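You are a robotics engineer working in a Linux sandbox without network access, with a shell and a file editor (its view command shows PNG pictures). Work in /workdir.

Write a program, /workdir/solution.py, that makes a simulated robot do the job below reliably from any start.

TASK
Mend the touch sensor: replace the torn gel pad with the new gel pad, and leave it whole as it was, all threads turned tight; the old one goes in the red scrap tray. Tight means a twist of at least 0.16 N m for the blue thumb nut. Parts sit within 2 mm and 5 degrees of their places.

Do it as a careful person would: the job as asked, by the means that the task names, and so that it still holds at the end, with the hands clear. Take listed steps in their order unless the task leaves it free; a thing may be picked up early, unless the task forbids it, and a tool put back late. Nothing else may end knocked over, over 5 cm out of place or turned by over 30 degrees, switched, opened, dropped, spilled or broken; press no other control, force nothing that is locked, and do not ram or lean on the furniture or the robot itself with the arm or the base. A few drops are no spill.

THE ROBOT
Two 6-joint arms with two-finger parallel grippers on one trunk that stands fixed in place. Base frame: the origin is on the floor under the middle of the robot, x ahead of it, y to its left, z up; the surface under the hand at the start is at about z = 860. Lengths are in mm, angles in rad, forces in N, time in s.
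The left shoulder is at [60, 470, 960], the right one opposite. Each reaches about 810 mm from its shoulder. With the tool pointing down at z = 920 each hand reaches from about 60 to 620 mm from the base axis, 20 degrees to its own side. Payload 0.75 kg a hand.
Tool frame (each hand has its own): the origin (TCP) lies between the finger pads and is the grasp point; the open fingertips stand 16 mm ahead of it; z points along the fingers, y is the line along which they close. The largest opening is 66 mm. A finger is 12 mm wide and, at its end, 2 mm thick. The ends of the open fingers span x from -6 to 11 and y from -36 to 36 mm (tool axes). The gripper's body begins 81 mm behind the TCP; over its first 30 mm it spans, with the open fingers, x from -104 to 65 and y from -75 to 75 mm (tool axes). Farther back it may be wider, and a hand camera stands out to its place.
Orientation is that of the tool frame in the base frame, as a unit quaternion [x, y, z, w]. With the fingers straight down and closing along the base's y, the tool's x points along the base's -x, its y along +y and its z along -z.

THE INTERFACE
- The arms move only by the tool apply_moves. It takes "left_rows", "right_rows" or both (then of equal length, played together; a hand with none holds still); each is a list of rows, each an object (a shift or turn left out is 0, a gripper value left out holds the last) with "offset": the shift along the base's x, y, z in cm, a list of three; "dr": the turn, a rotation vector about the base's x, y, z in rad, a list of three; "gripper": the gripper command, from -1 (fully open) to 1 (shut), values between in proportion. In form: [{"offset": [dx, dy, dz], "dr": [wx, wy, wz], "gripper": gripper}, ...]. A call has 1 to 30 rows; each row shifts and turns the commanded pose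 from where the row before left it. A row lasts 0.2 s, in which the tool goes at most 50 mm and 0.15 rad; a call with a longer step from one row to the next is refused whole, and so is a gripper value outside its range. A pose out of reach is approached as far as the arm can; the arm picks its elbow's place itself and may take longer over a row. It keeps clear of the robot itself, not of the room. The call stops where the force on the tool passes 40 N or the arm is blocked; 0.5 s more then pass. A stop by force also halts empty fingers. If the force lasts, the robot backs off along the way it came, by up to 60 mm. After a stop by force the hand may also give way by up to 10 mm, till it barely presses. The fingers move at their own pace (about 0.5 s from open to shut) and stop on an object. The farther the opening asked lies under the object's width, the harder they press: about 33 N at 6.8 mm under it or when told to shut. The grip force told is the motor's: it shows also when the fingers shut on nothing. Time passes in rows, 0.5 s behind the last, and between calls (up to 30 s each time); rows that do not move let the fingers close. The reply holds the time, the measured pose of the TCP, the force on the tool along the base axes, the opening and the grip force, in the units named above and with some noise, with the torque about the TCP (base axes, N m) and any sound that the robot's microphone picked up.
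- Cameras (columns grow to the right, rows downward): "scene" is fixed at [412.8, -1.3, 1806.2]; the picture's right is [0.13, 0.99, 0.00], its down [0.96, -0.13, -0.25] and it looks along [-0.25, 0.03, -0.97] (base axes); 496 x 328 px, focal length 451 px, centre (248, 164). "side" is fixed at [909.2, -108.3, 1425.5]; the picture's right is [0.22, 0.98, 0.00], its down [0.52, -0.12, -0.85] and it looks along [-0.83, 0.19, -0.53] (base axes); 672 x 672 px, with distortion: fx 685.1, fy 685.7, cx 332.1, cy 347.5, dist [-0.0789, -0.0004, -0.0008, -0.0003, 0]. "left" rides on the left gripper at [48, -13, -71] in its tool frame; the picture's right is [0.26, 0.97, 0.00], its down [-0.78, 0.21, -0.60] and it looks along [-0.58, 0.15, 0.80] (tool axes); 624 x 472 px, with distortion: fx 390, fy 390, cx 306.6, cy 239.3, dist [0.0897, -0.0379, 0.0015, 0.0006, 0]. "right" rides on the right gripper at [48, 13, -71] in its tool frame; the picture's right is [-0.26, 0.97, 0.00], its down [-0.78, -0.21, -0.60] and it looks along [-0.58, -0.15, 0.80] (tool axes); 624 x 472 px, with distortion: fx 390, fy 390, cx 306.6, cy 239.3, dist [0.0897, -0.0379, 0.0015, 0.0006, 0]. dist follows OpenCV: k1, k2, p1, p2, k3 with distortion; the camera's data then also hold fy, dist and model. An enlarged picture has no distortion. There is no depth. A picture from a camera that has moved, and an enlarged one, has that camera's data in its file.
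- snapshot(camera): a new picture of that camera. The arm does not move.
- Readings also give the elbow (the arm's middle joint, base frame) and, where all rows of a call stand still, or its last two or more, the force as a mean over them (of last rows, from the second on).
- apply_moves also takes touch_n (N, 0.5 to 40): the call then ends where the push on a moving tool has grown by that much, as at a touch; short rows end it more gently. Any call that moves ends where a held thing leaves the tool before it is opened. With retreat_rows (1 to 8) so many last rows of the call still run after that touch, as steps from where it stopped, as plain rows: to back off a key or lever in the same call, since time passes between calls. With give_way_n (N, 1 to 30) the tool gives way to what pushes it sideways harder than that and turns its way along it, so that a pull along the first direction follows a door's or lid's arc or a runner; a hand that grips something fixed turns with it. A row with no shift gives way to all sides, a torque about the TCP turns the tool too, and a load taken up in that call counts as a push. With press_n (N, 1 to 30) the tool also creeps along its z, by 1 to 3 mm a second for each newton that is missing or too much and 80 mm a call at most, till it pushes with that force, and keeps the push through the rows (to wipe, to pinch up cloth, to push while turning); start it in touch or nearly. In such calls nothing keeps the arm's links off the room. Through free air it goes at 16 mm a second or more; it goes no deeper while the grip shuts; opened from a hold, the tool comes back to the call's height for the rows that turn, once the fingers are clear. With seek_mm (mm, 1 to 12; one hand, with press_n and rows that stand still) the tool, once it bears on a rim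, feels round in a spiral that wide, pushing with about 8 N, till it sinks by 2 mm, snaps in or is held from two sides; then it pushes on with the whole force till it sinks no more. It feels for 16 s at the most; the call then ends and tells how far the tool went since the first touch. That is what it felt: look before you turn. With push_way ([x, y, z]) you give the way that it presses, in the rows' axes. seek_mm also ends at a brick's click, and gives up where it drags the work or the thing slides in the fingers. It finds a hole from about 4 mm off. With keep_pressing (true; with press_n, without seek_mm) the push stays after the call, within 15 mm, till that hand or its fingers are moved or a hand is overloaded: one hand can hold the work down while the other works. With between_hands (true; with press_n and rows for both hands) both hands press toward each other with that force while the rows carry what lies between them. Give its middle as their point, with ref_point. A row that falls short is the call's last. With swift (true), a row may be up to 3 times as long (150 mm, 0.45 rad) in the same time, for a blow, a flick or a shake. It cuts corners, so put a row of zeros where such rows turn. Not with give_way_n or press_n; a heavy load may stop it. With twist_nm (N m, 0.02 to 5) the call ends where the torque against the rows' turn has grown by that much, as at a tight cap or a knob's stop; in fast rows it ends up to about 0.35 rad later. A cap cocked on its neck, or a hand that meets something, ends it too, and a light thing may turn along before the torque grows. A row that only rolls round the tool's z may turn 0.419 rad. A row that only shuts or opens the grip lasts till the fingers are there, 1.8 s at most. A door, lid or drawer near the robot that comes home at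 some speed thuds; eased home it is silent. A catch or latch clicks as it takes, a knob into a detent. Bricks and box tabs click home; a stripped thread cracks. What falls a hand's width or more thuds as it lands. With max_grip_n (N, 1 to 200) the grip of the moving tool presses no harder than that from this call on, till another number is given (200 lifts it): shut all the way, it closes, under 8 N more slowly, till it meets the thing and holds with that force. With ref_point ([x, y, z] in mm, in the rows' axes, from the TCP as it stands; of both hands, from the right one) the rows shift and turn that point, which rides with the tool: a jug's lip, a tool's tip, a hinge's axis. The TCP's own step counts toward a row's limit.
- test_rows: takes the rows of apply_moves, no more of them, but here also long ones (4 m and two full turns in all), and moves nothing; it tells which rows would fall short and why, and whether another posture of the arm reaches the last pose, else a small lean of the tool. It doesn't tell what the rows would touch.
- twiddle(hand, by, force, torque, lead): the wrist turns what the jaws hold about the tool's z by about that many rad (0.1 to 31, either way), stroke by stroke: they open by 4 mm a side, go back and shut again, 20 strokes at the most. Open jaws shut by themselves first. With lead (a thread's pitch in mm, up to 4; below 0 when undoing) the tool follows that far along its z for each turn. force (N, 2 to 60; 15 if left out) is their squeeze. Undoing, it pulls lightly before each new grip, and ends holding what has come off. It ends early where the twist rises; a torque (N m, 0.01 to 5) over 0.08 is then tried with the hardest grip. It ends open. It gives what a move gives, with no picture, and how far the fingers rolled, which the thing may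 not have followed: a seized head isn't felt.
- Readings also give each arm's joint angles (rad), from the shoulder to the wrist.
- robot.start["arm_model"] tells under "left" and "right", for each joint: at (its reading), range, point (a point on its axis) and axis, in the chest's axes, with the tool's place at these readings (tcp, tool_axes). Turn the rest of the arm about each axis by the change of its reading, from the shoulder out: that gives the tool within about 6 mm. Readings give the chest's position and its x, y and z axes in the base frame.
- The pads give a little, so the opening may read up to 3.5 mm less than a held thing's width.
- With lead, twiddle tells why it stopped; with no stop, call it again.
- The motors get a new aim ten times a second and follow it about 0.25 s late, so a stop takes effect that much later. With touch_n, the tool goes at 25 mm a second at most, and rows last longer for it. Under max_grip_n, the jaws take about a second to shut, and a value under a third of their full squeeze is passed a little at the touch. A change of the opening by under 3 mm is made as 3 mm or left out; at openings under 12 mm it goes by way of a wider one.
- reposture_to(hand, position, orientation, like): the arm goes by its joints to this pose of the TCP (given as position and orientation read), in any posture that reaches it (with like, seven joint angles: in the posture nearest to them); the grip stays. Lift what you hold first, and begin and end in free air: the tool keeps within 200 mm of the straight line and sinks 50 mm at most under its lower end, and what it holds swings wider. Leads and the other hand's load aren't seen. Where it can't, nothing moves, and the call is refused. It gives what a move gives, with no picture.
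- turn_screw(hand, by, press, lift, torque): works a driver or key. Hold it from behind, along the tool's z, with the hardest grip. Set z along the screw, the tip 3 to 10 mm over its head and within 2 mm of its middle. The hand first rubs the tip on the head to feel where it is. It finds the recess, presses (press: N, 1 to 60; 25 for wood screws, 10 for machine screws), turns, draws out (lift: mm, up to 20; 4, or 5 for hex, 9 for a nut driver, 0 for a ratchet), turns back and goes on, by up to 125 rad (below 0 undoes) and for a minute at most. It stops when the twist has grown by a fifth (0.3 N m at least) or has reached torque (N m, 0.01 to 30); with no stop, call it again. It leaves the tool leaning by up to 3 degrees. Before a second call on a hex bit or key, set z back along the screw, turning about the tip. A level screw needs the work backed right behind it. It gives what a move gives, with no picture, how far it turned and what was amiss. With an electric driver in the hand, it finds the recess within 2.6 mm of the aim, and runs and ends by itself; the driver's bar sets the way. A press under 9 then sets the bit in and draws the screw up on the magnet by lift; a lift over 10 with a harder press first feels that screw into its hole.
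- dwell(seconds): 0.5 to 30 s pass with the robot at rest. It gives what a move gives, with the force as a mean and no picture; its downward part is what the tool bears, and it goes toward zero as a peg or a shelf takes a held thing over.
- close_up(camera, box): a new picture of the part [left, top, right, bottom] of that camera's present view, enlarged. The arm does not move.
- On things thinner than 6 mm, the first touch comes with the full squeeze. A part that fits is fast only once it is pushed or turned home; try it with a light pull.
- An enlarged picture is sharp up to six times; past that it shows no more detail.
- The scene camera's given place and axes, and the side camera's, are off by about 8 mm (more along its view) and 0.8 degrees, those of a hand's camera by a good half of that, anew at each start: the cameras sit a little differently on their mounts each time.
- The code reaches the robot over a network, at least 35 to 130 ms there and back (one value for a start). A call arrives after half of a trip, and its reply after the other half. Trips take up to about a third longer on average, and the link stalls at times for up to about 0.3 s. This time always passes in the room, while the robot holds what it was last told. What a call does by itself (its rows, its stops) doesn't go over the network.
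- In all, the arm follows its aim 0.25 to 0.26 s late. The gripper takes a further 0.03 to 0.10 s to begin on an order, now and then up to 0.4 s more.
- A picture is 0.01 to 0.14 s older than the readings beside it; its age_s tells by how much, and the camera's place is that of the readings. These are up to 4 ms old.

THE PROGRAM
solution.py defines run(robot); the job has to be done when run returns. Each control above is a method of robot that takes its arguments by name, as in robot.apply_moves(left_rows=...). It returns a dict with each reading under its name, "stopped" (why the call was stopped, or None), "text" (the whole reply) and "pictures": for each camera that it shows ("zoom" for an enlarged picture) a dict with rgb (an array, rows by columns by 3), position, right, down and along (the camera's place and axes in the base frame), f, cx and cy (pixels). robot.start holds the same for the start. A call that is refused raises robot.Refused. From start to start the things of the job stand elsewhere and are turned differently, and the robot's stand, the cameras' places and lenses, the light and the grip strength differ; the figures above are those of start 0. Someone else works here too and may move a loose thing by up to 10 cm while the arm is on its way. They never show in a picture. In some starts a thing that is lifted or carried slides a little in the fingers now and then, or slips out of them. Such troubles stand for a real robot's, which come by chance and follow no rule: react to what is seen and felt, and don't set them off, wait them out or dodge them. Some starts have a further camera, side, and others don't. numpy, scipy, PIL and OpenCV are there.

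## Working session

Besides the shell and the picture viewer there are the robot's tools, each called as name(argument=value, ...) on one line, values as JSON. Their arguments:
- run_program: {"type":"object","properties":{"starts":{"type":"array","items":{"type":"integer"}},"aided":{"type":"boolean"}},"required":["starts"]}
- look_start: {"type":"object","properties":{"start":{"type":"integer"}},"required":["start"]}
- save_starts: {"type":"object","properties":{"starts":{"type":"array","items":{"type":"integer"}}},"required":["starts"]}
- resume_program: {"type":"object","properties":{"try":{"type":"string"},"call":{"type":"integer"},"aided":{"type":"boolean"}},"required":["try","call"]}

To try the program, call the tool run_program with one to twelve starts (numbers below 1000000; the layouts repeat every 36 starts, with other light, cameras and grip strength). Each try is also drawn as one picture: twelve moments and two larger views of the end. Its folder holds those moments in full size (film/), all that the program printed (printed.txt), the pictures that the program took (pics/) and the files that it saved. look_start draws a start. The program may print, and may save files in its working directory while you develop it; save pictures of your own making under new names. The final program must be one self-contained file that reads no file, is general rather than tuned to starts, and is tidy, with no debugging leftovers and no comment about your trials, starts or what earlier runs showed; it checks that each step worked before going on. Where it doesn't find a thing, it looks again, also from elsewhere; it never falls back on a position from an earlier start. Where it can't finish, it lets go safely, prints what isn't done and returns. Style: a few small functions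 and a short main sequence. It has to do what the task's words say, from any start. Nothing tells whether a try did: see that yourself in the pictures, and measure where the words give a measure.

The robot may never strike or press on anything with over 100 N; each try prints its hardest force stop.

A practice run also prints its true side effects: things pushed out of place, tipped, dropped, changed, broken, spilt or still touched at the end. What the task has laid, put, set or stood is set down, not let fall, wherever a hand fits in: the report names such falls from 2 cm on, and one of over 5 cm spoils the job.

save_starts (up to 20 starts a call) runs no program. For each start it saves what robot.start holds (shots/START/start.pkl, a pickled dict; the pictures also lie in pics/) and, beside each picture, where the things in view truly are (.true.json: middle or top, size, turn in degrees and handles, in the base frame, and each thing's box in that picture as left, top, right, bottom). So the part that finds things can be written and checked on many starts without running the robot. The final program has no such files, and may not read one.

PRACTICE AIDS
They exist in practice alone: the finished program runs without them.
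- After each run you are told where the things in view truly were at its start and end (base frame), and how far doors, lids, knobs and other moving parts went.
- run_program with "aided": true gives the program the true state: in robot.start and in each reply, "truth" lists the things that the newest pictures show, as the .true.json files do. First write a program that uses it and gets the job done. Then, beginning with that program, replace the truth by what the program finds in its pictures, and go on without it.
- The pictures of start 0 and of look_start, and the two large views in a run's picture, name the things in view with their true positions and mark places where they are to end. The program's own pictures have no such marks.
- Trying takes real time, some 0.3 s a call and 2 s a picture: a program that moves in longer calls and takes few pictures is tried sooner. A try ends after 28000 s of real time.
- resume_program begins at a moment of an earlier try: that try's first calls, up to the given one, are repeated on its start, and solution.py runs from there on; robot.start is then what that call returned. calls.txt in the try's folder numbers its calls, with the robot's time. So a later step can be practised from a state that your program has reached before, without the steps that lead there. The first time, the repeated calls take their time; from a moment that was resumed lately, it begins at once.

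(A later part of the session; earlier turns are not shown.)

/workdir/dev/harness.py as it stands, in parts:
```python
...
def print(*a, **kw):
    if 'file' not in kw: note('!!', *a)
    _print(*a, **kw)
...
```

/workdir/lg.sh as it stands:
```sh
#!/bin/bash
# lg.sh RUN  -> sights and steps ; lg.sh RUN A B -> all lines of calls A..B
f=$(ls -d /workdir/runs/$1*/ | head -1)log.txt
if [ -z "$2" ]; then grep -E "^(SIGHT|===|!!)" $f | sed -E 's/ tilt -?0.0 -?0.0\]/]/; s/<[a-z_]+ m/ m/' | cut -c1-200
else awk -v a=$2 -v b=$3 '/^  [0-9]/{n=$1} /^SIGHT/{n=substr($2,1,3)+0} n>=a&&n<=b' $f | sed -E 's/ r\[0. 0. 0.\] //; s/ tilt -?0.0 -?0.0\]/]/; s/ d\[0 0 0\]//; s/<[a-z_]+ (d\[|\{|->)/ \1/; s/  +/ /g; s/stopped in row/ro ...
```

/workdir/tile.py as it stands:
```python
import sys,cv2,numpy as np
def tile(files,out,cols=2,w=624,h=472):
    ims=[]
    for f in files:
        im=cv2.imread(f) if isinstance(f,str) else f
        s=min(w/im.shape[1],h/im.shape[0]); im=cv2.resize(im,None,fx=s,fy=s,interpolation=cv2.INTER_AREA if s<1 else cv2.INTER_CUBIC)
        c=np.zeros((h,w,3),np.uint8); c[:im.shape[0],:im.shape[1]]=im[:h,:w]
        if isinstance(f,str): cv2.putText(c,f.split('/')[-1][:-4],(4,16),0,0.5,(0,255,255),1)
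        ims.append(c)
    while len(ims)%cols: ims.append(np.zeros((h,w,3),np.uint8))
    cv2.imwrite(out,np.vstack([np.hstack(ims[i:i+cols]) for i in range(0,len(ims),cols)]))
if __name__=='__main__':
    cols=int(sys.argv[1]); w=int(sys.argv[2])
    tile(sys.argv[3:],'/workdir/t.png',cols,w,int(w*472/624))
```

```bash
cd /workdir; ./lg.sh 043_start360 346 432 175 | grep -E "touch_down|feel_in|SIGHT|!!|glide|let_go" | sed -E 's/ skew \[[^]]*\]//; s/ g[0-9.]+ / /; s/\{[^}]*\}//' | cut -c1-215; ./lg.sh 043_start360 346 432 420 | grep feel_in | sed -E 's/.* g[0-9.]+ //' | cut -c1-260
```

```text
SIGHT 346_sensor offer<fit<attempt m [0.75, 0.96] [329.7 62.2 -1.8 yaw 63.7] moved [-0.3 0.5 -0.1] grip [-2.1 0.2 26.8] tilt [ 0.1 -0.7]
 348 t463 l glide<offer d[-0.1 0. -4.9] -> p[331.7 63.1 73.8] z[1.8 4. ] q-1.01 f[ 0. -1. 1.9] tz0.03 w28.8 
 349 t464 l glide<offer d[-0.4 0.1 -4. ] -> p[331.2 63.7 69.3] z[1.9 4. ] q-1.01 f[ 0. -1.3 1.2] tz0.01 w28.8 
 350 t465 l touch_down<fit d[ 0. 0. -28.2] -> p[330.8 63.9 65.4] z[1.9 4.3] q-1.01 f[-2.8 4.3 -1.2] tz-0.03 w28.8 row 4 the force on the tool changed by as
 351 t466 l touch_down<fit d[ 0. 0. -24.3] -> p[330.6 64.1 65.4] z[1.9 4.3] q-1.01 f[-1.7 2.8 -1. ] tz-0.04 w28.8 row 3 the force on the tool changed by as
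 352 t484 l feel_in<fit d[0. 0. 0.] -> p[331.8 63.8 64.8] z[2.4 3.8] q-1.00 f[-5.2 7.2 9.3] tz0.00 w28.8 the left tool went since the first t
 353 t485 l touch_down<fit d[ 0. 0. -23.7] -> p[331.2 64.7 66.2] z[2.2 3.9] q-1.01 f[-2.9 5.5 -1.6] tz-0.01 w28.8 row 2 the force on the tool changed by as
!! Trouble: the new pad does not go in
SIGHT 359_sensor look_over<offer<fit m [0.76, 0.92] [326.2 60.8 -1.8 yaw 63.7] moved [-3.5 -1.3 -0. ] grip [-2.2 0.2 26.9] tilt [ 0.3 -0.6]
SIGHT 363_sensor offer<fit<attempt m [0.83, 0.96] [329.7 61.7 -1.8 yaw 63.7] moved [ 3.5 0.9 -0. ] grip [-2. 0.2 26.9] tilt [-0.4 -0.9]
 365 t498 l glide<offer d[ 2. 0.3 -10. ] -> p[328.8 61.4 87.9] z[1.9 3.9] q-1.02 f[ 1.1 -1.8 2.1] tz-0.01 w28.8 
 366 t499 l glide<offer d[ 1.6 1. -5.1] -> p[328.9 61.3 83.5] z[1.9 3.7] q-1.01 f[ 0.9 -0.8 1.4] tz-0.01 w28.8 
 367 t500 l glide<offer d[ 1.5 1.1 -4. ] -> p[330.8 62.4 79.1] z[2. 3.8] q-1.01 f[ 0.4 -0.7 2.2] tz0.03 w28.8 
SIGHT 368_sensor offer<fit<attempt m [0.81, 0.98] [329.8 61.9 -1.9 yaw 63.6] moved [ 0.2 0.2 -0.1] grip [-2. 0.3 26.9] tilt [-0.5 -1. ]
 370 t503 l glide<offer d[ 0.2 0.3 -5. ] -> p[331.2 63.2 74.3] z[1.9 3.7] q-1.01 f[0.1 0.4 1.7] tz0.02 w28.8 
 371 t504 l glide<offer d[ 0. -0.1 -4. ] -> p[331.2 62.9 70.2] z[1.9 3.7] q-1.01 f[-0.1 -0.9 1.8] tz0.03 w28.8 
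 372 t504 l glide<offer d[ 0. 0.1 -1.2] -> p[331.2 63.2 68.5] z[1.9 3.7] q-1.01 f[ 0.6 -1.4 1.8] tz0.01 w28.8 
 373 t506 l touch_down<fit d[ 0. 0. -27.5] -> p[330.5 64.3 65.3] z[1.7 4. ] q-1.02 f[-1.8 3.8 -2. ] tz0.02 w28.8 row 4 the force on the tool changed by as 
 374 t507 l touch_down<fit d[ 0. 0. -24.3] -> p[331.1 63.4 65.1] z[1.9 3.7] q-1.02 f[-0.5 0.3 0.8] tz0.01 w28.8 row 3 the force on the tool changed by as m
 375 t524 l feel_in<fit d[0. 0. 0.] -> p[331.3 65.3 64.7] z[2.1 2.9] q-1.05 f[-5.7 5.8 8.4] tz0.04 w28.8 the left tool went since the first t
 376 t526 l touch_down<fit d[ 0. 0. -23.7] -> p[331.5 64. 64.2] z[2.2 2.8] q-1.04 f[ 1.5 -1.7 3.6] tz-0.01 w28.8 row 3 the force on the tool changed by as 
 377 t527 l touch_down<fit d[ 0. 0. -23.2] -> p[331.3 64.1 64.3] z[2.4 2.5] q-1.04 f[0. 0.3 2.5] tz-0.04 w28.8 row 3 the force on the tool changed by as mu
!! Trouble: the new pad does not go in
SIGHT 383_sensor look_over<offer<fit m [0.78, 0.9] [326.4 60.6 -1.1 yaw 63.7] moved [-3.4 -1.3 0.8] grip [-1.4 0.2 26.8] tilt [-2.8 -0.7]
SIGHT 387_sensor offer<fit<attempt m [0.81, 0.95] [329.8 62.5 -2.7 yaw 63.6] moved [ 3.3 1.8 -1.6] grip [-1.2 0.2 26.8] tilt [-3.8 -1. ]
 389 t540 l glide<offer d[ 2.2 1.9 -9.1] -> p[328.9 62.4 88.4] z[ 1. -0.1] q-1.04 f[ 0.1 -1. 1.7] tz-0.02 w28.8 
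 390 t541 l glide<offer d[ 1.6 1.6 -5.9] -> p[330.8 63.2 83. ] z[ 0.9 -0.2] q-1.04 f[ 0.4 -0.7 2.3] tz0.02 w28.8 
 391 t542 l glide<offer d[ 0.3 1. -4. ] -> p[330.4 64.5 78.8] z[ 1. -0.1] q-1.04 f[-0.4 -1.6 1.9] tz0.02 w28.8 
 392 t542 l glide<offer d[ 0.6 0.1 -2.2] -> p[331.2 64.3 76.6] z[ 0.9 -0.2] q-1.04 f[ 0.1 -0.6 1.7] tz0.05 w28.8 
SIGHT 393_sensor offer<fit<attempt m [0.8, 0.98] [329.5 62.5 -2.8 yaw 63.6] moved [-0.2 0. -0.1] grip [-1.2 0.3 26.9] tilt [-4. -1.]
 395 t545 l glide<offer d[-0.2 0.2 -4.2] -> p[330.8 65.3 71.5] z[ 1. -0.1] q-1.05 f[ 0.3 -1.5 2.3] tz0.02 w28.8 
 396 t546 l glide<offer d[ 0.1 -0.4 -3.9] -> p[331.4 64.5 68.6] z[ 0.9 -0.2] q-1.05 f[ 0.6 -1.5 1.5] tz-0.02 w28.8 
 397 t547 l touch_down<fit d[ 0. 0. -28.6] -> p[330.6 66.1 64.6] z[0.6 0.1] q-1.05 f[-2.4 4.7 -1.6] tz0.00 w28.8 row 4 the force on the tool changed by as 
 398 t549 l touch_down<fit d[ 0. 0. -24.6] -> p[330.7 66. 64.2] z[0.8 0.1] q-1.05 f[-2.8 3.6 -1.7] tz-0.01 w28.8 row 4 the force on the tool changed by as 
 399 t566 l feel_in<fit d[0. 0. 0.] -> p[332.1 65.9 64. ] z[ 1.1 -0.9] q-1.06 f[-4.7 6.7 8.9] tz0.06 w28.8 the left tool went since the first
 400 t567 l touch_down<fit d[ 0. 0. -24.] -> p[332.2 65.5 64. ] z[ 1.2 -1. ] q-1.06 f[-0.9 1.7 2.7] tz-0.05 w28.8 row 3 the force on the tool changed by as
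!! Trouble: the new pad does not go in
SIGHT 406_sensor look_over<offer<fit m [0.78, 0.92] [326.6 60.5 -1.2 yaw 63.7] moved [-2.9 -2. 1.6] grip [-1. 0.1 26.8] tilt [-4.6 -0.3]
SIGHT 410_sensor offer<fit<attempt m [0.79, 0.95] [329.6 62.7 -3.1 yaw 63.6] moved [ 3. 2.2 -1.9] grip [-0.9 0.1 26.6] tilt [-4.9 -0.4]
 412 t580 l glide<offer d[ 1. 3.1 -10.8] -> p[328.1 64. 84.5] z[ 0.8 -2.9] q-1.06 f[ 2.2 -2.9 0.7] tz0.00 w28.8 
 413 t581 l glide<offer d[ 2. 1.3 -4.3] -> p[329.3 64.2 81.8] z[ 1. -3.2] q-1.07 f[ 0.6 -1.4 2.6] tz0.03 w28.8 
 414 t582 l glide<offer d[ 1.2 1.1 -4. ] -> p[330.9 65.7 79. ] z[ 1. -3.2] q-1.07 f[ 0.2 -1.6 1.6] tz0.02 w28.8 
 415 t583 l glide<offer d[ 0.1 0.1 -3. ] -> p[331. 65.5 76.7] z[ 1.1 -3.2] q-1.07 f[0.6 0.1 1.9] tz-0.02 w28.8 
SIGHT 416_sensor offer<fit<attempt m [0.8, 0.97] [329.1 62.9 -3.2 yaw 63.5] moved [-0.5 0.2 -0.1] grip [-0.8 0.1 26.6] tilt [-5. -0.5]
 418 t585 l glide<offer d[-0.6 0.4 -4.7] -> p[330.8 66.1 71.8] z[ 1.1 -3.2] q-1.07 f[ 0.4 -1.1 2.1] tz-0.02 w28.8 
 419 t586 l glide<offer d[-0.3 0. -4. ] -> p[330.4 66.7 68.6] z[ 1.1 -3.2] q-1.07 f[ 0.3 -1.4 2. ] tz-0.01 w28.8 
 420 t587 l glide<offer d[ 0. -0.4 -1.8] -> p[330.9 65.9 65.8] z[ 1.1 -3.2] q-1.07 f[ 0.5 -1.4 1. ] tz0.01 w28.8 
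 421 t588 l touch_down<fit d[ 0. 0. -26.6] -> p[330.4 66.9 64.3] z[ 0.9 -3.1] q-1.07 f[-2.5 3. -0.9] tz0.00 w28.8 row 3 the force on the tool changed by as
 422 t590 l touch_down<fit d[ 0. 0. -25.1] -> p[330.3 67. 64.3] z[ 0.9 -3.1] q-1.07 f[-2.8 3.8 -1.9] tz0.02 w28.8 row 4 the force on the tool changed by as
 423 t597 l feel_in<fit d[0. 0. 0.] -> p[328.9 63.7 58.1] z[ 1.5 -4.2] q-1.07 f[ 2.3 -4.5 6.3] tz-0.02 w28.8 the left tool went since the fir
 424 t599 l touch_down<fit d[ 0. 0. -18.9] -> p[328.4 64.3 58.4] z[ 1.6 -4.5] q-1.07 f[-3. 2.8 -1. ] tz0.02 w28.8 row 4 the force on the tool changed by as
 425 t600 l jaws<open_up<let_go -> p[328.8 64.6 58.4] z[ 1.7 -4.3] q-1.07 f[-0.6 2.5 -0.4] tz0.01 w41.9 
 426 t602 l open_up<let_go d[ 1. 3.8 34.8] -> p[326.9 68.1 81. ] z[ 1. -3.2] q-1.07 f[ 0.4 -0.1 -3.9] tz0.01 w41.9 
SIGHT 428_sensor check_seat<check_seat<fit m [0.88] [328.8 62.6 -3.2 yaw 63.7] moved [-0.3 -0.4 0. ]
SIGHT 428_seat new pad m 0.69 0.71 off [0.6 0. 0.6] tilt [-0.2 0.3]
the left tool went since the first touch: [0.5, 0.5, -0.2]
the left tool went since the first touch: [-0.1, 2.1, -0.2]
the left tool went since the first touch: [0.3, 1.5, -0.2]
the left tool went since the first touch: [-2.2, -1.9, -6.0] | row 1 it sank and bears again, or is held from two sides; the commanded pose is now the measured one
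```

```bash
cd /workdir; ./build.sh final; rm -rf src_044; cp -r src src_044; awk 'length>120{print FILENAME": "FNR}' solution.py; grep -n -E "open\(|pickle|truth|imwrite|RESUME" solution.py; python3 -m pyflakes solution.py 2>&1 | head; diff src_041/e_job.py src/e_job.py | grep -c '^>'; ls runs | sed 's/.*start//' | sort -n | uniq | tail -12 | tr '\n' ' '
```

```text
1249 solution.py
python3.13: No module named pyflakes
13
349 351 354 358 360 364 367 370 373 377 380 383 
```

run_program(starts=[386,389,391,393,398,401,405,408,411,414,417,424])

```text
start 386: the program ran to its end; ended at 939 s after 743 calls; force stops 0; side effects: none; picture: runs/044_start386/film.png
truly, at the start (base frame, mm): sensor body middle [321.0, 216.0, 900.0], turned -86.0 degrees; gel pad middle [328.0, 365.0, 873.0], turned -30.0 degrees; bezel middle [321.0, 216.0, 930.0], turned -86.0 degrees; blue thumb nut middle [317.0, 259.0, 940.0], turned -86.0 degrees; blue thumb nut middle [324.0, 173.0, 940.0], turned -86.0 degrees; torn gel pad middle [321.0, 216.0, 923.0], turned -86.0 degrees; red scrap tray top [344.0, 40.0, 864.0], turned 36.0 degrees; spray trigger middle [493.0, -562.0, 1060.0], turned to -0.0 degrees (shut 0.0, open 17.0); spray head middle [493.0, -586.0, 988.0], turned -90.0 degrees; stapler arm middle [551.0, 530.0, 901.0], turned to -0.0 degrees (shut 0.0, open 9.0); spray bottle middle [493.0, -600.0, 959.0], turned -90.0 degrees; stapler middle [550.0, 530.0, 876.0], turned -15.0 degrees; ink pad middle [540.0, 340.0, 866.0], turned -94.0 degrees; rubber stamp middle [540.0, 200.0, 899.0], turned -82.0 degrees; mug middle [700.0, 380.0, 907.0], turned 110.0 degrees
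truly, at the end (base frame, mm): sensor body middle [320.0, 216.0, 900.0], turned -70.0 degrees; gel pad middle [320.0, 216.0, 923.0], turned -70.0 degrees; bezel middle [321.0, 216.0, 930.0], turned -70.0 degrees; blue thumb nut middle [305.0, 257.0, 940.0], turned -55.0 degrees; blue thumb nut middle [335.0, 176.0, 940.0], turned -152.0 degrees; torn gel pad middle [343.0, 43.0, 877.0], turned -57.0 degrees; red scrap tray top [344.0, 40.0, 864.0], turned 36.0 degrees; spray trigger middle [493.0, -562.0, 1060.0], turned to -0.0 degrees (shut 0.0, open 17.0); spray head middle [493.0, -586.0, 988.0], turned -90.0 degrees; spray bottle middle [493.0, -600.0, 959.0], turned -90.0 degrees; stapler arm middle [551.0, 530.0, 901.0], turned to -0.0 degrees (shut 0.0, open 9.0); ink pad middle [540.0, 340.0, 866.0], turned -94.0 degrees; stapler middle [550.0, 530.0, 876.0], turned -15.0 degrees
truly, parts that move: spray trigger turns from 0 (shut) to 17 (open) degrees: -0 at the start, -0 to -0 on the way, -0 at the end; stapler arm turns from 0 (shut) to 9 (open) degrees: -0 at the start, -0 to -0 on the way, -0 at the end; kitchen scale tare button slides from 0 (shut) to 2 (open) mm: -0 at the start, -0 to -0 on the way, -0 at the end
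Trouble: the nut is not where it was
The sensor is mended.

start 389: the program ran to its end; ended at 1000 s after 807 calls; force stops 0; side effects: none; picture: runs/044_start389/film.png
truly, at the start (base frame, mm): sensor body middle [412.0, 154.0, 900.0], turned -65.0 degrees; gel pad middle [393.0, 275.0, 873.0], turned -168.0 degrees; bezel middle [412.0, 154.0, 930.0], turned -65.0 degrees; blue thumb nut middle [394.0, 193.0, 940.0], turned -65.0 degrees; blue thumb nut middle [430.0, 115.0, 940.0], turned -65.0 degrees; torn gel pad middle [412.0, 154.0, 923.0], turned -65.0 degrees; red scrap tray top [395.0, -16.0, 864.0], turned -85.0 degrees; scrap tray middle [395.0, -16.0, 873.0], turned -85.0 degrees; kitchen scale tare button middle [557.0, 8.0, 879.0], slid to -0.0 (shut 0.0, open 2.0); rubber stamp middle [590.0, 250.0, 899.0], turned -82.0 degrees; ink pad middle [590.0, 390.0, 866.0], turned -94.0 degrees; kitchen scale middle [645.0, 60.0, 869.0], turned -92.0 degrees; notepad middle [650.0, -170.0, 864.0], turned -87.0 degrees
truly, at the end (base frame, mm): sensor body middle [405.0, 160.0, 900.0], turned -62.0 degrees; gel pad middle [405.0, 160.0, 923.0], turned 118.0 degrees; bezel middle [406.0, 160.0, 930.0], turned -62.0 degrees; blue thumb nut middle [384.0, 198.0, 940.0], turned -51.0 degrees; blue thumb nut middle [425.0, 122.0, 940.0], turned -63.0 degrees; torn gel pad middle [390.0, -18.0, 877.0], turned -53.0 degrees; red scrap tray top [395.0, -17.0, 864.0], turned -85.0 degrees; spray trigger middle [543.0, -512.0, 1060.0], turned to -0.0 degrees (shut 0.0, open 17.0); spray head middle [543.0, -536.0, 988.0], turned -90.0 degrees; spray bottle middle [543.0, -550.0, 959.0], turned -90.0 degrees; stapler arm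 middle [601.0, 580.0, 901.0], turned to -0.0 degrees (shut 0.0, open 9.0); ink pad middle [590.0, 390.0, 866.0], turned -94.0 degrees
truly, parts that move: kitchen scale tare button slides from 0 (shut) to 2 (open) mm: -0 at the start, -0 to -0 on the way, -0 at the end; stapler arm turns from 0 (shut) to 9 (open) degrees: -0 at the start, -0 to -0 on the way, -0 at the end; spray trigger turns from 0 (shut) to 17 (open) degrees: -0 at the start, -0 to -0 on the way, -0 at the end; second drawer cabinet drawer slides from 0 (shut) to 395 (open) mm: 0 at the start, 0 to 0 on the way, 0 at the end
Trouble: the bezel has slid in the fingers
Trouble: the bezel has slid in the fingers
The sensor is mended.

start 391: the program ran to its end; ended at 985 s after 754 calls; force stops 0; side effects: none; picture: runs/044_start391/film.png
truly, at the start (base frame, mm): sensor body middle [305.0, 140.0, 900.0], turned -138.0 degrees; gel pad middle [445.0, 285.0, 873.0], turned 53.0 degrees; bezel middle [305.0, 140.0, 930.0], turned -138.0 degrees; blue thumb nut middle [337.0, 169.0, 940.0], turned -138.0 degrees; blue thumb nut middle [273.0, 112.0, 940.0], turned -138.0 degrees; torn gel pad middle [305.0, 140.0, 923.0], turned -138.0 degrees; red scrap tray top [349.0, -62.0, 864.0], turned -106.0 degrees; spray trigger middle [493.0, -562.0, 1060.0], turned to -0.0 degrees (shut 0.0, open 17.0); spray head middle [493.0, -586.0, 988.0], turned -90.0 degrees; spray bottle middle [493.0, -600.0, 959.0], turned -90.0 degrees; ink pad middle [540.0, 340.0, 866.0], turned -94.0 degrees; rubber stamp middle [540.0, 200.0, 899.0], turned -82.0 degrees; stapler arm middle [551.0, 530.0, 901.0], turned to -0.0 degrees (shut 0.0, open 9.0); stapler middle [550.0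, 530.0, 876.0], turned -15.0 degrees
truly, at the end (base frame, mm): sensor body middle [296.0, 142.0, 900.0], turned -139.0 degrees; gel pad middle [296.0, 141.0, 923.0], turned 41.0 degrees; bezel middle [296.0, 141.0, 930.0], turned -139.0 degrees; blue thumb nut middle [328.0, 170.0, 940.0], turned 143.0 degrees; blue thumb nut middle [263.0, 113.0, 940.0], turned 176.0 degrees; torn gel pad middle [343.0, -60.0, 877.0], turned -58.0 degrees; red scrap tray top [349.0, -62.0, 864.0], turned -106.0 degrees; spray trigger middle [493.0, -562.0, 1060.0], turned to -0.0 degrees (shut 0.0, open 17.0); spray head middle [493.0, -586.0, 988.0], turned -90.0 degrees; spray bottle middle [493.0, -600.0, 959.0], turned -90.0 degrees; stapler arm middle [551.0, 530.0, 901.0], turned to -0.0 degrees (shut 0.0, open 9.0); stapler middle [550.0, 530.0, 876.0], turned -15.0 degrees; ink pad middle [540.0, 340.0, 866.0], turned -94.0 degrees
truly, parts that move: spray trigger turns from 0 (shut) to 17 (open) degrees: -0 at the start, -0 to -0 on the way, -0 at the end; stapler arm turns from 0 (shut) to 9 (open) degrees: -0 at the start, -0 to -0 on the way, -0 at the end; kitchen scale tare button slides from 0 (shut) to 2 (open) mm: -0 at the start, -0 to -0 on the way, -0 at the end
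The sensor is mended.

start 393: the program ran to its end; ended at 984 s after 749 calls; force stops 0; side effects: none; picture: runs/044_start393/film.png
truly, at the start (base frame, mm): sensor body middle [363.0, 176.0, 900.0], turned -84.0 degrees; gel pad middle [418.0, 357.0, 873.0], turned 94.0 degrees; bezel middle [363.0, 176.0, 930.0], turned -84.0 degrees; blue thumb nut middle [358.0, 219.0, 940.0], turned -84.0 degrees; blue thumb nut middle [368.0, 133.0, 940.0], turned -84.0 degrees; torn gel pad middle [363.0, 176.0, 923.0], turned -84.0 degrees; red scrap tray top [355.0, -39.0, 864.0], turned -92.0 degrees; spray head middle [543.0, -536.0, 988.0], turned -90.0 degrees; spray trigger middle [543.0, -512.0, 1060.0], turned to -0.0 degrees (shut 0.0, open 17.0); spray bottle middle [543.0, -550.0, 959.0], turned -90.0 degrees; ink pad middle [590.0, 390.0, 866.0], turned -94.0 degrees; stapler arm middle [601.0, 580.0, 901.0], turned to -0.0 degrees (shut 0.0, open 9.0); rubber stamp middle [590.0, 250.0, 899.0], turned -82.0 degrees; stapler middle [600.0, 580.0, 876.0], turned -15.0 degrees
truly, at the end (base frame, mm): sensor body middle [360.0, 181.0, 900.0], turned -84.0 degrees; gel pad middle [360.0, 181.0, 923.0], turned 96.0 degrees; bezel middle [360.0, 181.0, 930.0], turned -84.0 degrees; blue thumb nut middle [355.0, 224.0, 940.0], turned -136.0 degrees; blue thumb nut middle [365.0, 138.0, 940.0], turned -157.0 degrees; torn gel pad middle [352.0, -35.0, 877.0], turned -61.0 degrees; red scrap tray top [355.0, -39.0, 864.0], turned -92.0 degrees; spray trigger middle [543.0, -512.0, 1060.0], turned to -0.0 degrees (shut 0.0, open 17.0); spray head middle [543.0, -536.0, 988.0], turned -90.0 degrees; spray bottle middle [543.0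, -550.0, 959.0], turned -90.0 degrees; stapler arm middle [601.0, 580.0, 901.0], turned to -0.0 degrees (shut 0.0, open 9.0); ink pad middle [590.0, 390.0, 866.0], turned -94.0 degrees
truly, parts that move: spray trigger turns from 0 (shut) to 17 (open) degrees: -0 at the start, -0 to -0 on the way, -0 at the end; stapler arm turns from 0 (shut) to 9 (open) degrees: -0 at the start, -0 to -0 on the way, -0 at the end; kitchen scale tare button slides from 0 (shut) to 2 (open) mm: -0 at the start, -0 to -0 on the way, -0 at the end
The sensor is mended.

start 398: the program ran to its end; ended at 1065 s after 822 calls; force stops 0; side effects: none; picture: runs/044_start398/film.png
truly, at the start (base frame, mm): sensor body middle [439.0, 77.0, 900.0], turned -123.0 degrees; gel pad middle [367.0, 224.0, 873.0], turned 34.0 degrees; bezel middle [439.0, 77.0, 930.0], turned -123.0 degrees; blue thumb nut middle [462.0, 113.0, 940.0], turned -123.0 degrees; blue thumb nut middle [415.0, 41.0, 940.0], turned -123.0 degrees; torn gel pad middle [439.0, 77.0, 923.0], turned -123.0 degrees; red scrap tray top [342.0, -103.0, 864.0], turned -96.0 degrees; scrap tray middle [342.0, -103.0, 873.0], turned -96.0 degrees; kitchen scale tare button middle [557.0, -42.0, 879.0], slid to -0.0 (shut 0.0, open 2.0); rubber stamp middle [590.0, 200.0, 899.0], turned -82.0 degrees; ink pad middle [590.0, 340.0, 866.0], turned -94.0 degrees; kitchen scale middle [645.0, 10.0, 869.0], turned -92.0 degrees
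truly, at the end (base frame, mm): sensor body middle [430.0, 84.0, 900.0], turned -121.0 degrees; gel pad middle [430.0, 84.0, 923.0], turned 58.0 degrees; bezel middle [430.0, 85.0, 930.0], turned 58.0 degrees; blue thumb nut middle [453.0, 121.0, 940.0], turned 172.0 degrees; blue thumb nut middle [408.0, 48.0, 940.0], turned 167.0 degrees; torn gel pad middle [335.0, -95.0, 877.0], turned -59.0 degrees; red scrap tray top [342.0, -103.0, 864.0], turned -96.0 degrees; spray trigger middle [543.0, -562.0, 1060.0], turned to -0.0 degrees (shut 0.0, open 17.0); spray head middle [543.0, -586.0, 988.0], turned -90.0 degrees; spray bottle middle [543.0, -600.0, 959.0], turned -90.0 degrees
truly, parts that move: kitchen scale tare button slides from 0 (shut) to 2 (open) mm: -0 at the start, -0 to -0 on the way, -0 at the end; stapler arm turns from 0 (shut) to 9 (open) degrees: -0 at the start, -0 to -0 on the way, -0 at the end; top drawer cabinet drawer slides from 0 (shut) to 395 (open) mm: 0 at the start, 0 to 0 on the way, 0 at the end; spray trigger turns from 0 (shut) to 17 (open) degrees: -0 at the start, -0 to -0 on the way, -0 at the end
Trouble: the left hand stopped in row 3 (left hand): the held thing left the tool; the commanded pose is now the measured one
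Trouble: the bezel does not sit in its place
The sensor is mended.

start 401: the program ran to its end; ended at 1048 s after 806 calls; force stops 0; side effects: none; picture: runs/044_start401/film.png
truly, at the start (base frame, mm): sensor body middle [415.0, 199.0, 900.0], turned -156.0 degrees; gel pad middle [514.0, 328.0, 873.0], turned 86.0 degrees; bezel middle [415.0, 199.0, 930.0], turned -156.0 degrees; blue thumb nut middle [454.0, 216.0, 940.0], turned -156.0 degrees; blue thumb nut middle [375.0, 182.0, 940.0], turned -156.0 degrees; torn gel pad middle [415.0, 199.0, 923.0], turned -156.0 degrees; red scrap tray top [504.0, -31.0, 864.0], turned -74.0 degrees; spray trigger middle [593.0, -612.0, 1060.0], turned to -0.0 degrees (shut 0.0, open 17.0); spray head middle [593.0, -636.0, 988.0], turned -90.0 degrees; ink pad middle [640.0, 290.0, 866.0], turned -94.0 degrees; stapler arm middle [651.0, 480.0, 901.0], turned to -0.0 degrees (shut 0.0, open 9.0); rubber stamp middle [640.0, 150.0, 899.0], turned -82.0 degrees; stapler middle [650.0, 480.0, 876.0], turned -15.0 degrees; spray bottle middle [593.0, -650.0, 959.0], turned -90.0 degrees; scrap tray middle [504.0, -31.0, 873.0], turned -74.0 degrees
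truly, at the end (base frame, mm): sensor body middle [409.0, 208.0, 900.0], turned -154.0 degrees; gel pad middle [409.0, 208.0, 923.0], turned 26.0 degrees; bezel middle [409.0, 207.0, 930.0], turned -154.0 degrees; blue thumb nut middle [448.0, 227.0, 940.0], turned -55.0 degrees; blue thumb nut middle [371.0, 189.0, 940.0], turned 107.0 degrees; torn gel pad middle [501.0, -36.0, 877.0], turned -131.0 degrees; red scrap tray top [504.0, -31.0, 864.0], turned -74.0 degrees; spray trigger middle [593.0, -612.0, 1060.0], turned to -0.0 degrees (shut 0.0, open 17.0); spray head middle [593.0, -636.0, 988.0], turned -90.0 degrees; spray bottle middle [593.0, -650.0, 959.0], turned -90.0 degrees
truly, parts that move: spray trigger turns from 0 (shut) to 17 (open) degrees: -0 at the start, -0 to -0 on the way, -0 at the end; stapler arm turns from 0 (shut) to 9 (open) degrees: -0 at the start, -0 to -0 on the way, -0 at the end; kitchen scale tare button slides from 0 (shut) to 2 (open) mm: -0 at the start, -0 to -0 on the way, -0 at the end
The sensor is mended.

start 405: the program ran to its end; ended at 948 s after 733 calls; force stops 0; side effects: none; picture: runs/044_start405/film.png
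truly, at the start (base frame, mm): sensor body middle [310.0, 111.0, 900.0], turned -125.0 degrees; gel pad middle [343.0, 253.0, 873.0], turned 44.0 degrees; bezel middle [310.0, 111.0, 930.0], turned -125.0 degrees; blue thumb nut middle [335.0, 146.0, 940.0], turned -125.0 degrees; blue thumb nut middle [286.0, 76.0, 940.0], turned -125.0 degrees; torn gel pad middle [310.0, 111.0, 923.0], turned -125.0 degrees; red scrap tray top [290.0, -52.0, 864.0], turned -77.0 degrees; scrap tray middle [290.0, -52.0, 873.0], turned -77.0 degrees; kitchen scale tare button middle [507.0, -42.0, 879.0], slid to -0.0 (shut 0.0, open 2.0); rubber stamp middle [540.0, 200.0, 899.0], turned -82.0 degrees; ink pad middle [540.0, 340.0, 866.0], turned -94.0 degrees; kitchen scale middle [595.0, 10.0, 869.0], turned -92.0 degrees; stapler arm middle [551.0, 530.0, 901.0], turned to -0.0 degrees (shut 0.0, open 9.0); notepad middle [600.0, -220.0, 864.0], turned -87.0 degrees; pen pot middle [695.0, 210.0, 909.0], turned -90.0 degrees; stapler middle [550.0, 530.0, 876.0], turned -15.0 degrees
truly, at the end (base frame, mm): sensor body middle [309.0, 119.0, 900.0], turned -125.0 degrees; gel pad middle [309.0, 118.0, 923.0], turned 55.0 degrees; bezel middle [309.0, 118.0, 930.0], turned -125.0 degrees; blue thumb nut middle [333.0, 154.0, 940.0], turned 157.0 degrees; blue thumb nut middle [284.0, 83.0, 940.0], turned 127.0 degrees; torn gel pad middle [288.0, -52.0, 877.0], turned -64.0 degrees; red scrap tray top [290.0, -52.0, 864.0], turned -77.0 degrees; spray trigger middle [493.0, -562.0, 1060.0], turned to -0.0 degrees (shut 0.0, open 17.0); spray head middle [493.0, -586.0, 988.0], turned -90.0 degrees; spray bottle middle [493.0, -600.0, 959.0], turned -90.0 degrees; stapler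 arm middle [551.0, 530.0, 901.0], turned to -0.0 degrees (shut 0.0, open 9.0); ink pad middle [540.0, 340.0, 866.0], turned -94.0 degrees; stapler middle [550.0, 530.0, 876.0], turned -15.0 degrees
truly, parts that move: kitchen scale tare button slides from 0 (shut) to 2 (open) mm: -0 at the start, -0 to -0 on the way, -0 at the end; stapler arm turns from 0 (shut) to 9 (open) degrees: -0 at the start, -0 to -0 on the way, -0 at the end; spray trigger turns from 0 (shut) to 17 (open) degrees: -0 at the start, -0 to -0 on the way, -0 at the end
The sensor is mended.

start 408: the program ran to its end; ended at 931 s after 721 calls; force stops 0; side effects: none; picture: runs/044_start408/film.png
truly, at the start (base frame, mm): sensor body middle [447.0, 162.0, 900.0], turned -98.0 degrees; gel pad middle [393.0, 307.0, 873.0], turned 132.0 degrees; bezel middle [447.0, 162.0, 930.0], turned -98.0 degrees; blue thumb nut middle [454.0, 205.0, 940.0], turned -98.0 degrees; blue thumb nut middle [441.0, 120.0, 940.0], turned -98.0 degrees; torn gel pad middle [447.0, 162.0, 923.0], turned -98.0 degrees; red scrap tray top [492.0, 14.0, 864.0], turned -95.0 degrees; scrap tray middle [492.0, 14.0, 873.0], turned -95.0 degrees; ink pad middle [640.0, 340.0, 866.0], turned -94.0 degrees; stapler arm middle [651.0, 530.0, 901.0], turned to -0.0 degrees (shut 0.0, open 9.0); rubber stamp middle [640.0, 200.0, 899.0], turned -82.0 degrees; stapler middle [650.0, 530.0, 876.0], turned -15.0 degrees; kitchen scale tare button middle [607.0, -42.0, 879.0], slid to -0.0 (shut 0.0, open 2.0); mug middle [800.0, 380.0, 907.0], turned 110.0 degrees
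truly, at the end (base frame, mm): sensor body middle [437.0, 169.0, 900.0], turned -98.0 degrees; gel pad middle [437.0, 169.0, 923.0], turned 81.0 degrees; bezel middle [437.0, 169.0, 930.0], turned -99.0 degrees; blue thumb nut middle [443.0, 211.0, 940.0], turned 13.0 degrees; blue thumb nut middle [430.0, 126.0, 940.0], turned -177.0 degrees; torn gel pad middle [498.0, 21.0, 877.0], turned 74.0 degrees; red scrap tray top [492.0, 14.0, 864.0], turned -95.0 degrees; spray trigger middle [593.0, -562.0, 1060.0], turned to -0.0 degrees (shut 0.0, open 17.0); spray head middle [593.0, -586.0, 988.0], turned -90.0 degrees; spray bottle middle [593.0, -600.0, 959.0], turned -90.0 degrees
truly, parts that move: stapler arm turns from 0 (shut) to 9 (open) degrees: -0 at the start, -0 to -0 on the way, -0 at the end; kitchen scale tare button slides from 0 (shut) to 2 (open) mm: -0 at the start, -0 to -0 on the way, -0 at the end; top drawer cabinet drawer slides from 0 (shut) to 395 (open) mm: 0 at the start, 0 to 0 on the way, 0 at the end; spray trigger turns from 0 (shut) to 17 (open) degrees: -0 at the start, -0 to -0 on the way, -0 at the end
The sensor is mended.

start 411: the program ran to its end; ended at 950 s after 724 calls; force stops 0; side effects: none; picture: runs/044_start411/film.png
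truly, at the start (base frame, mm): sensor body middle [363.0, 105.0, 900.0], turned -65.0 degrees; gel pad middle [373.0, 269.0, 873.0], turned -118.0 degrees; bezel middle [363.0, 105.0, 930.0], turned -65.0 degrees; blue thumb nut middle [345.0, 144.0, 940.0], turned -65.0 degrees; blue thumb nut middle [381.0, 66.0, 940.0], turned -65.0 degrees; torn gel pad middle [363.0, 105.0, 923.0], turned -65.0 degrees; red scrap tray top [332.0, -55.0, 864.0], turned -121.0 degrees; spray trigger middle [493.0, -612.0, 1060.0], turned to -0.0 degrees (shut 0.0, open 17.0); spray head middle [493.0, -636.0, 988.0], turned -90.0 degrees; ink pad middle [540.0, 290.0, 866.0], turned -94.0 degrees; rubber stamp middle [540.0, 150.0, 899.0], turned -82.0 degrees; stapler arm middle [551.0, 480.0, 901.0], turned to -0.0 degrees (shut 0.0, open 9.0); spray bottle middle [493.0, -650.0, 959.0], turned -90.0 degrees; stapler middle [550.0, 480.0, 876.0], turned -15.0 degrees; mug middle [700.0, 330.0, 907.0], turned 110.0 degrees; scrap tray middle [332.0, -55.0, 873.0], turned -121.0 degrees
truly, at the end (base frame, mm): sensor body middle [359.0, 116.0, 900.0], turned -58.0 degrees; gel pad middle [360.0, 116.0, 923.0], turned -58.0 degrees; bezel middle [360.0, 116.0, 930.0], turned -58.0 degrees; blue thumb nut middle [336.0, 153.0, 940.0], turned -41.0 degrees; blue thumb nut middle [382.0, 80.0, 940.0], turned -64.0 degrees; torn gel pad middle [325.0, -60.0, 877.0], turned -67.0 degrees; red scrap tray top [332.0, -55.0, 864.0], turned -121.0 degrees; spray trigger middle [493.0, -612.0, 1060.0], turned to -0.0 degrees (shut 0.0, open 17.0); spray head middle [493.0, -636.0, 988.0], turned -90.0 degrees; spray bottle middle [493.0, -650.0, 959.0], turned -90.0 degrees; stapler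 arm middle [551.0, 480.0, 901.0], turned to -0.0 degrees (shut 0.0, open 9.0); stapler middle [550.0, 480.0, 876.0], turned -15.0 degrees; ink pad middle [540.0, 290.0, 866.0], turned -94.0 degrees
truly, parts that move: spray trigger turns from 0 (shut) to 17 (open) degrees: -0 at the start, -0 to -0 on the way, -0 at the end; stapler arm turns from 0 (shut) to 9 (open) degrees: -0 at the start, -0 to -0 on the way, -0 at the end; kitchen scale tare button slides from 0 (shut) to 2 (open) mm: -0 at the start, -0 to -0 on the way, -0 at the end
The sensor is mended.

start 414: the program ran to its end; ended at 1047 s after 823 calls; force stops 0; side effects: none; picture: runs/044_start414/film.png
truly, at the start (base frame, mm): sensor body middle [308.0, 11.0, 900.0], turned -62.0 degrees; gel pad middle [370.0, 146.0, 873.0], turned 148.0 degrees; bezel middle [308.0, 11.0, 930.0], turned -62.0 degrees; blue thumb nut middle [288.0, 49.0, 940.0], turned -62.0 degrees; blue thumb nut middle [328.0, -27.0, 940.0], turned -62.0 degrees; torn gel pad middle [308.0, 11.0, 923.0], turned -62.0 degrees; red scrap tray top [297.0, -206.0, 864.0], turned -93.0 degrees; scrap tray middle [297.0, -206.0, 873.0], turned -93.0 degrees; kitchen scale tare button middle [507.0, -142.0, 879.0], slid to -0.0 (shut 0.0, open 2.0); rubber stamp middle [540.0, 100.0, 899.0], turned -82.0 degrees; ink pad middle [540.0, 240.0, 866.0], turned -94.0 degrees; kitchen scale middle [595.0, -90.0, 869.0], turned -92.0 degrees; stapler arm middle [551.0, 430.0, 901.0], turned to -0.0 degrees (shut 0.0, open 9.0); stapler middle [550.0, 430.0, 876.0], turned -15.0 degrees
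truly, at the end (base frame, mm): sensor body middle [299.0, 0.0, 900.0], turned -62.0 degrees; gel pad middle [299.0, 0.0, 923.0], turned 118.0 degrees; bezel middle [299.0, 0.0, 930.0], turned -62.0 degrees; blue thumb nut middle [279.0, 38.0, 940.0], turned 16.0 degrees; blue thumb nut middle [319.0, -38.0, 940.0], turned -166.0 degrees; torn gel pad middle [294.0, -204.0, 877.0], turned -131.0 degrees; red scrap tray top [297.0, -206.0, 864.0], turned -93.0 degrees; spray trigger middle [493.0, -662.0, 1060.0], turned to -0.0 degrees (shut 0.0, open 17.0); stapler arm middle [551.0, 430.0, 901.0], turned to -0.0 degrees (shut 0.0, open 9.0); spray bottle middle [493.0, -700.0, 959.0], turned -90.0 degrees; scrap tray middle [297.0, -206.0, 873.0], turned -93.0 degrees; stapler middle [550.0, 430.0, 876.0], turned -15.0 degrees
truly, parts that move: kitchen scale tare button slides from 0 (shut) to 2 (open) mm: -0 at the start, -0 to -0 on the way, -0 at the end; stapler arm turns from 0 (shut) to 9 (open) degrees: -0 at the start, -0 to -0 on the way, -0 at the end; third drawer cabinet drawer slides from 0 (shut) to 395 (open) mm: 0 at the start, 0 to 0 on the way, 0 at the end; top drawer cabinet drawer slides from 0 (shut) to 395 (open) mm: 0 at the start, 0 to 0 on the way, 0 at the end; spray trigger turns from 0 (shut) to 17 (open) degrees: -0 at the start, -0 to -0 on the way, -0 at the end
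The sensor is mended.

start 417: the program ran to its end; ended at 1008 s after 799 calls; force stops 0; side effects: none; picture: runs/044_start417/film.png
truly, at the start (base frame, mm): sensor body middle [441.0, 47.0, 900.0], turned -67.0 degrees; gel pad middle [436.0, 179.0, 873.0], turned 114.0 degrees; bezel middle [441.0, 47.0, 930.0], turned -67.0 degrees; blue thumb nut middle [425.0, 86.0, 940.0], turned -67.0 degrees; blue thumb nut middle [458.0, 7.0, 940.0], turned -67.0 degrees; torn gel pad middle [441.0, 47.0, 923.0], turned -67.0 degrees; red scrap tray top [431.0, -148.0, 864.0], turned -119.0 degrees; scrap tray middle [431.0, -148.0, 873.0], turned -119.0 degrees; kitchen scale tare button middle [607.0, -92.0, 879.0], slid to -0.0 (shut 0.0, open 2.0); rubber stamp middle [640.0, 150.0, 899.0], turned -82.0 degrees
truly, at the end (base frame, mm): sensor body middle [438.0, 60.0, 900.0], turned -65.0 degrees; gel pad middle [439.0, 59.0, 923.0], turned 114.0 degrees; bezel middle [439.0, 59.0, 930.0], turned -66.0 degrees; blue thumb nut middle [421.0, 99.0, 940.0], turned -53.0 degrees; blue thumb nut middle [456.0, 21.0, 940.0], turned -60.0 degrees; torn gel pad middle [437.0, -150.0, 877.0], turned 37.0 degrees; red scrap tray top [431.0, -148.0, 864.0], turned -119.0 degrees; spray head middle [593.0, -636.0, 988.0], turned -90.0 degrees; spray bottle middle [593.0, -650.0, 959.0], turned -90.0 degrees; scrap tray middle [431.0, -148.0, 873.0], turned -119.0 degrees
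truly, parts that move: kitchen scale tare button slides from 0 (shut) to 2 (open) mm: -0 at the start, -0 to -0 on the way, -0 at the end; stapler arm turns from 0 (shut) to 9 (open) degrees: -0 at the start, -0 to -0 on the way, -0 at the end
The sensor is mended.

start 424: the program ran to its end; ended at 1222 s after 885 calls; force stops 1, the hardest at 40 N; side effects: none; picture: runs/044_start424/film.png
truly, at the start (base frame, mm): sensor body middle [296.0, -25.0, 900.0], turned -82.0 degrees; gel pad middle [333.0, 239.0, 873.0], turned -75.0 degrees; bezel middle [296.0, -25.0, 930.0], turned -82.0 degrees; blue thumb nut middle [290.0, 17.0, 940.0], turned -82.0 degrees; blue thumb nut middle [302.0, -68.0, 940.0], turned -82.0 degrees; torn gel pad middle [296.0, -25.0, 923.0], turned -82.0 degrees; red scrap tray top [338.0, -198.0, 864.0], turned 100.0 degrees; scrap tray middle [338.0, -198.0, 873.0], turned 100.0 degrees; kitchen scale tare button middle [507.0, -192.0, 879.0], slid to -0.0 (shut 0.0, open 2.0); rubber stamp middle [540.0, 50.0, 899.0], turned -82.0 degrees; ink pad middle [540.0, 190.0, 866.0], turned -94.0 degrees; kitchen scale middle [595.0, -140.0, 869.0], turned -92.0 degrees; notepad middle [600.0, -370.0, 864.0], turned -87.0 degrees; stapler arm middle [551.0, 380.0, 901.0], turned to -0.0 degrees (shut 0.0, open 9.0)
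truly, at the end (base frame, mm): sensor body middle [285.0, -19.0, 900.0], turned -82.0 degrees; gel pad middle [286.0, -19.0, 923.0], turned -82.0 degrees; bezel middle [286.0, -20.0, 930.0], turned -82.0 degrees; blue thumb nut middle [279.0, 24.0, 940.0], turned -61.0 degrees; blue thumb nut middle [291.0, -61.0, 940.0], turned -33.0 degrees; torn gel pad middle [338.0, -197.0, 877.0], turned -133.0 degrees; red scrap tray top [338.0, -198.0, 864.0], turned 100.0 degrees; spray head middle [493.0, -736.0, 988.0], turned -90.0 degrees; scrap tray middle [338.0, -198.0, 873.0], turned 100.0 degrees; stapler arm middle [551.0, 380.0, 901.0], turned to -0.0 degrees (shut 0.0, open 9.0); spray bottle middle [493.0, -750.0, 959.0], turned -90.0 degrees; stapler middle [550.0, 380.0, 876.0], turned -15.0 degrees; notepad middle [600.0, -370.0, 864.0], turned -87.0 degrees
truly, parts that move: kitchen scale tare button slides from 0 (shut) to 2 (open) mm: -0 at the start, -0 to -0 on the way, -0 at the end; stapler arm turns from 0 (shut) to 9 (open) degrees: -0 at the start, -0 to -0 on the way, -0 at the end; spray trigger turns from 0 (shut) to 17 (open) degrees: -0 at the start, -0 to -0 on the way, -0 at the end; top drawer cabinet drawer slides from 0 (shut) to 395 (open) mm: 0 at the start, 0 to 0 on the way, 0 at the end
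Trouble: the new pad is not where it was
Trouble: the right hand stopped in row 4 (right hand): the force on the tool passed its limit at 40 N (the readings are from after the stop); the commanded pose is now the measured one
The sensor is mended.
```

View /workdir/runs/044_start424/film.png

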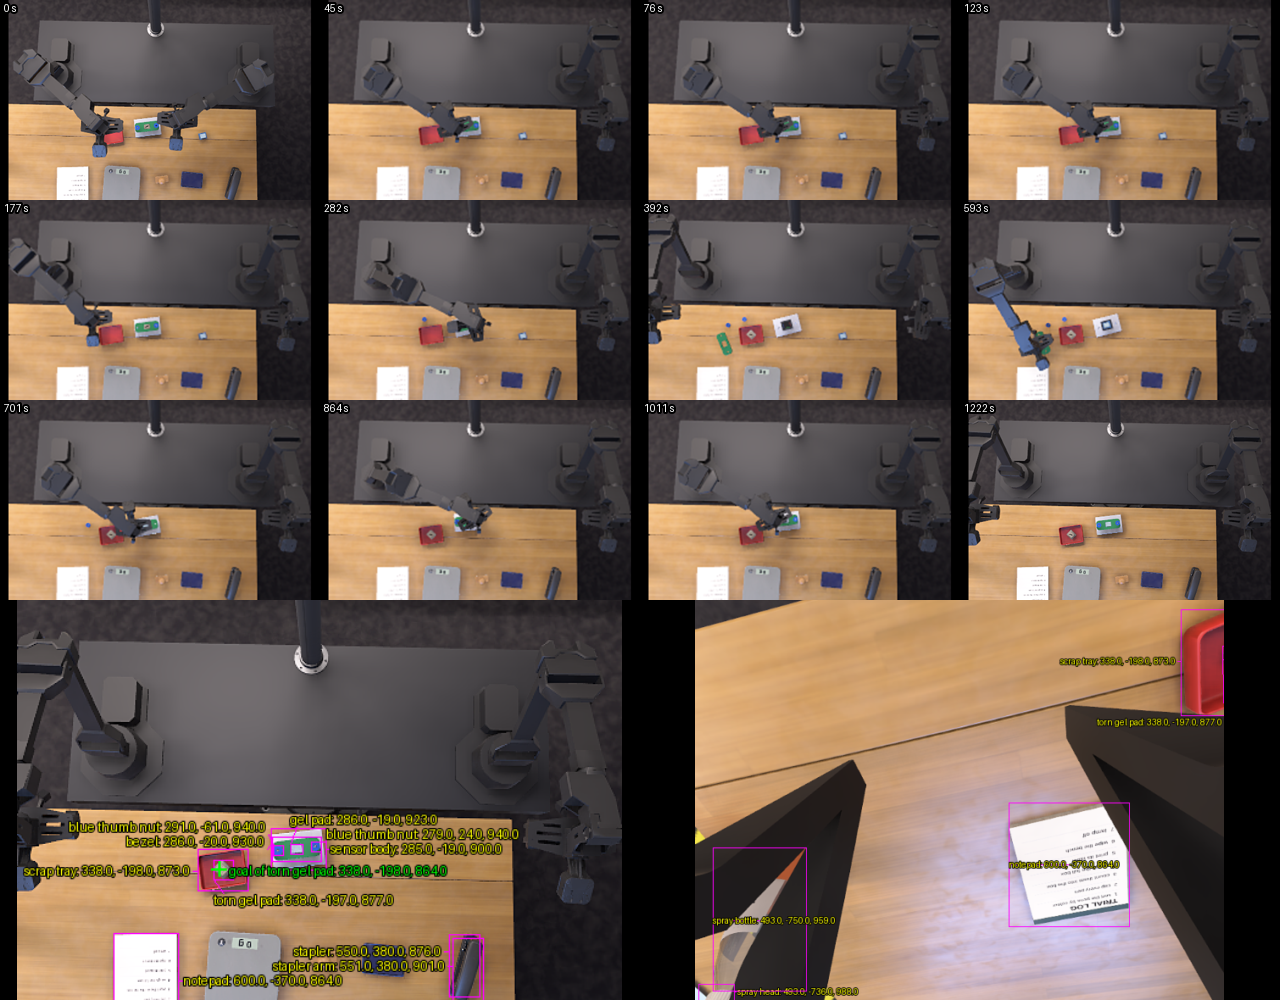

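```bash
cd /workdir; for s in 424 398; do echo $s; grep dwell runs/044_start$s/calls.txt | tr '\n' ';'; echo; done; cat > dev/near.py <<'E'
import sys,glob,json,os
run,a,b=sys.argv[1],int(sys.argv[2]),int(sys.argv[3])
d=glob.glob(f'/workdir/runs/{run}*/')[0]
snaps=[l.split()[:2] for l in open(d+'calls.txt') if 'snapshot' in l]
pics=sorted(glob.glob(d+'pics/*.png'),key=lambda p:int(os.path.basename(p).split('_')[0]))
pics=[p for p in pics if not os.path.basename(p).startswith('000')]
print(len(snaps),len(pics),file=sys.stderr)
for (n,t),p in zip(snaps,pics):
    if a<=int(n)<=b: print(p); print(n,t,os.path.basename(p),file=sys.stderr)
E
```

```text
424
325 449.1 s dwell;326 450.3 s dwell;528 757.4 s dwell;529 758.5 s dwell;
398
366 462.9 s dwell;371 469.1 s dwell;421 538.7 s dwell;423 540.9 s dwell;
```

```bash
cd /workdir; A=$(python3 dev/near.py 044_start424 508 545); B=$(python3 dev/near.py 044_start398 355 378); python3 tile.py 4 400 $(echo $A | cut -d' ' -f1-8) $(echo $B | cut -d' ' -f1-4); sed -n 516,531p runs/044_start424/calls.txt | tr '\n' ';'; cmp solution.py runs/044_start424/solution.py && echo same
```

```text
516 744.7 s apply_moves;517 746.4 s apply_moves;518 746.5 s snapshot;519 747.7 s apply_moves;520 748.7 s apply_moves;521 749.5 s apply_moves;522 750.4 s apply_moves;523 750.5 s snapshot;524 753.2 s apply_moves;525 754.0 s apply_moves;526 754.9 s apply_moves;527 756.3 s apply_moves;528 757.4 s dwell;529 758.5 s dwell;530 759.9 s apply_moves;531 762.5 s apply_moves;same
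100 100
515 742.0 567_right.png
518 746.5 570_right.png
523 750.5 575_right.png
533 764.2 585_right.png
536 768.8 588_right.png
541 773.0 593_right.png
97 97
357 453.0 400_left.png
374 471.6 417_left.png
378 480.2 422_left.png
```

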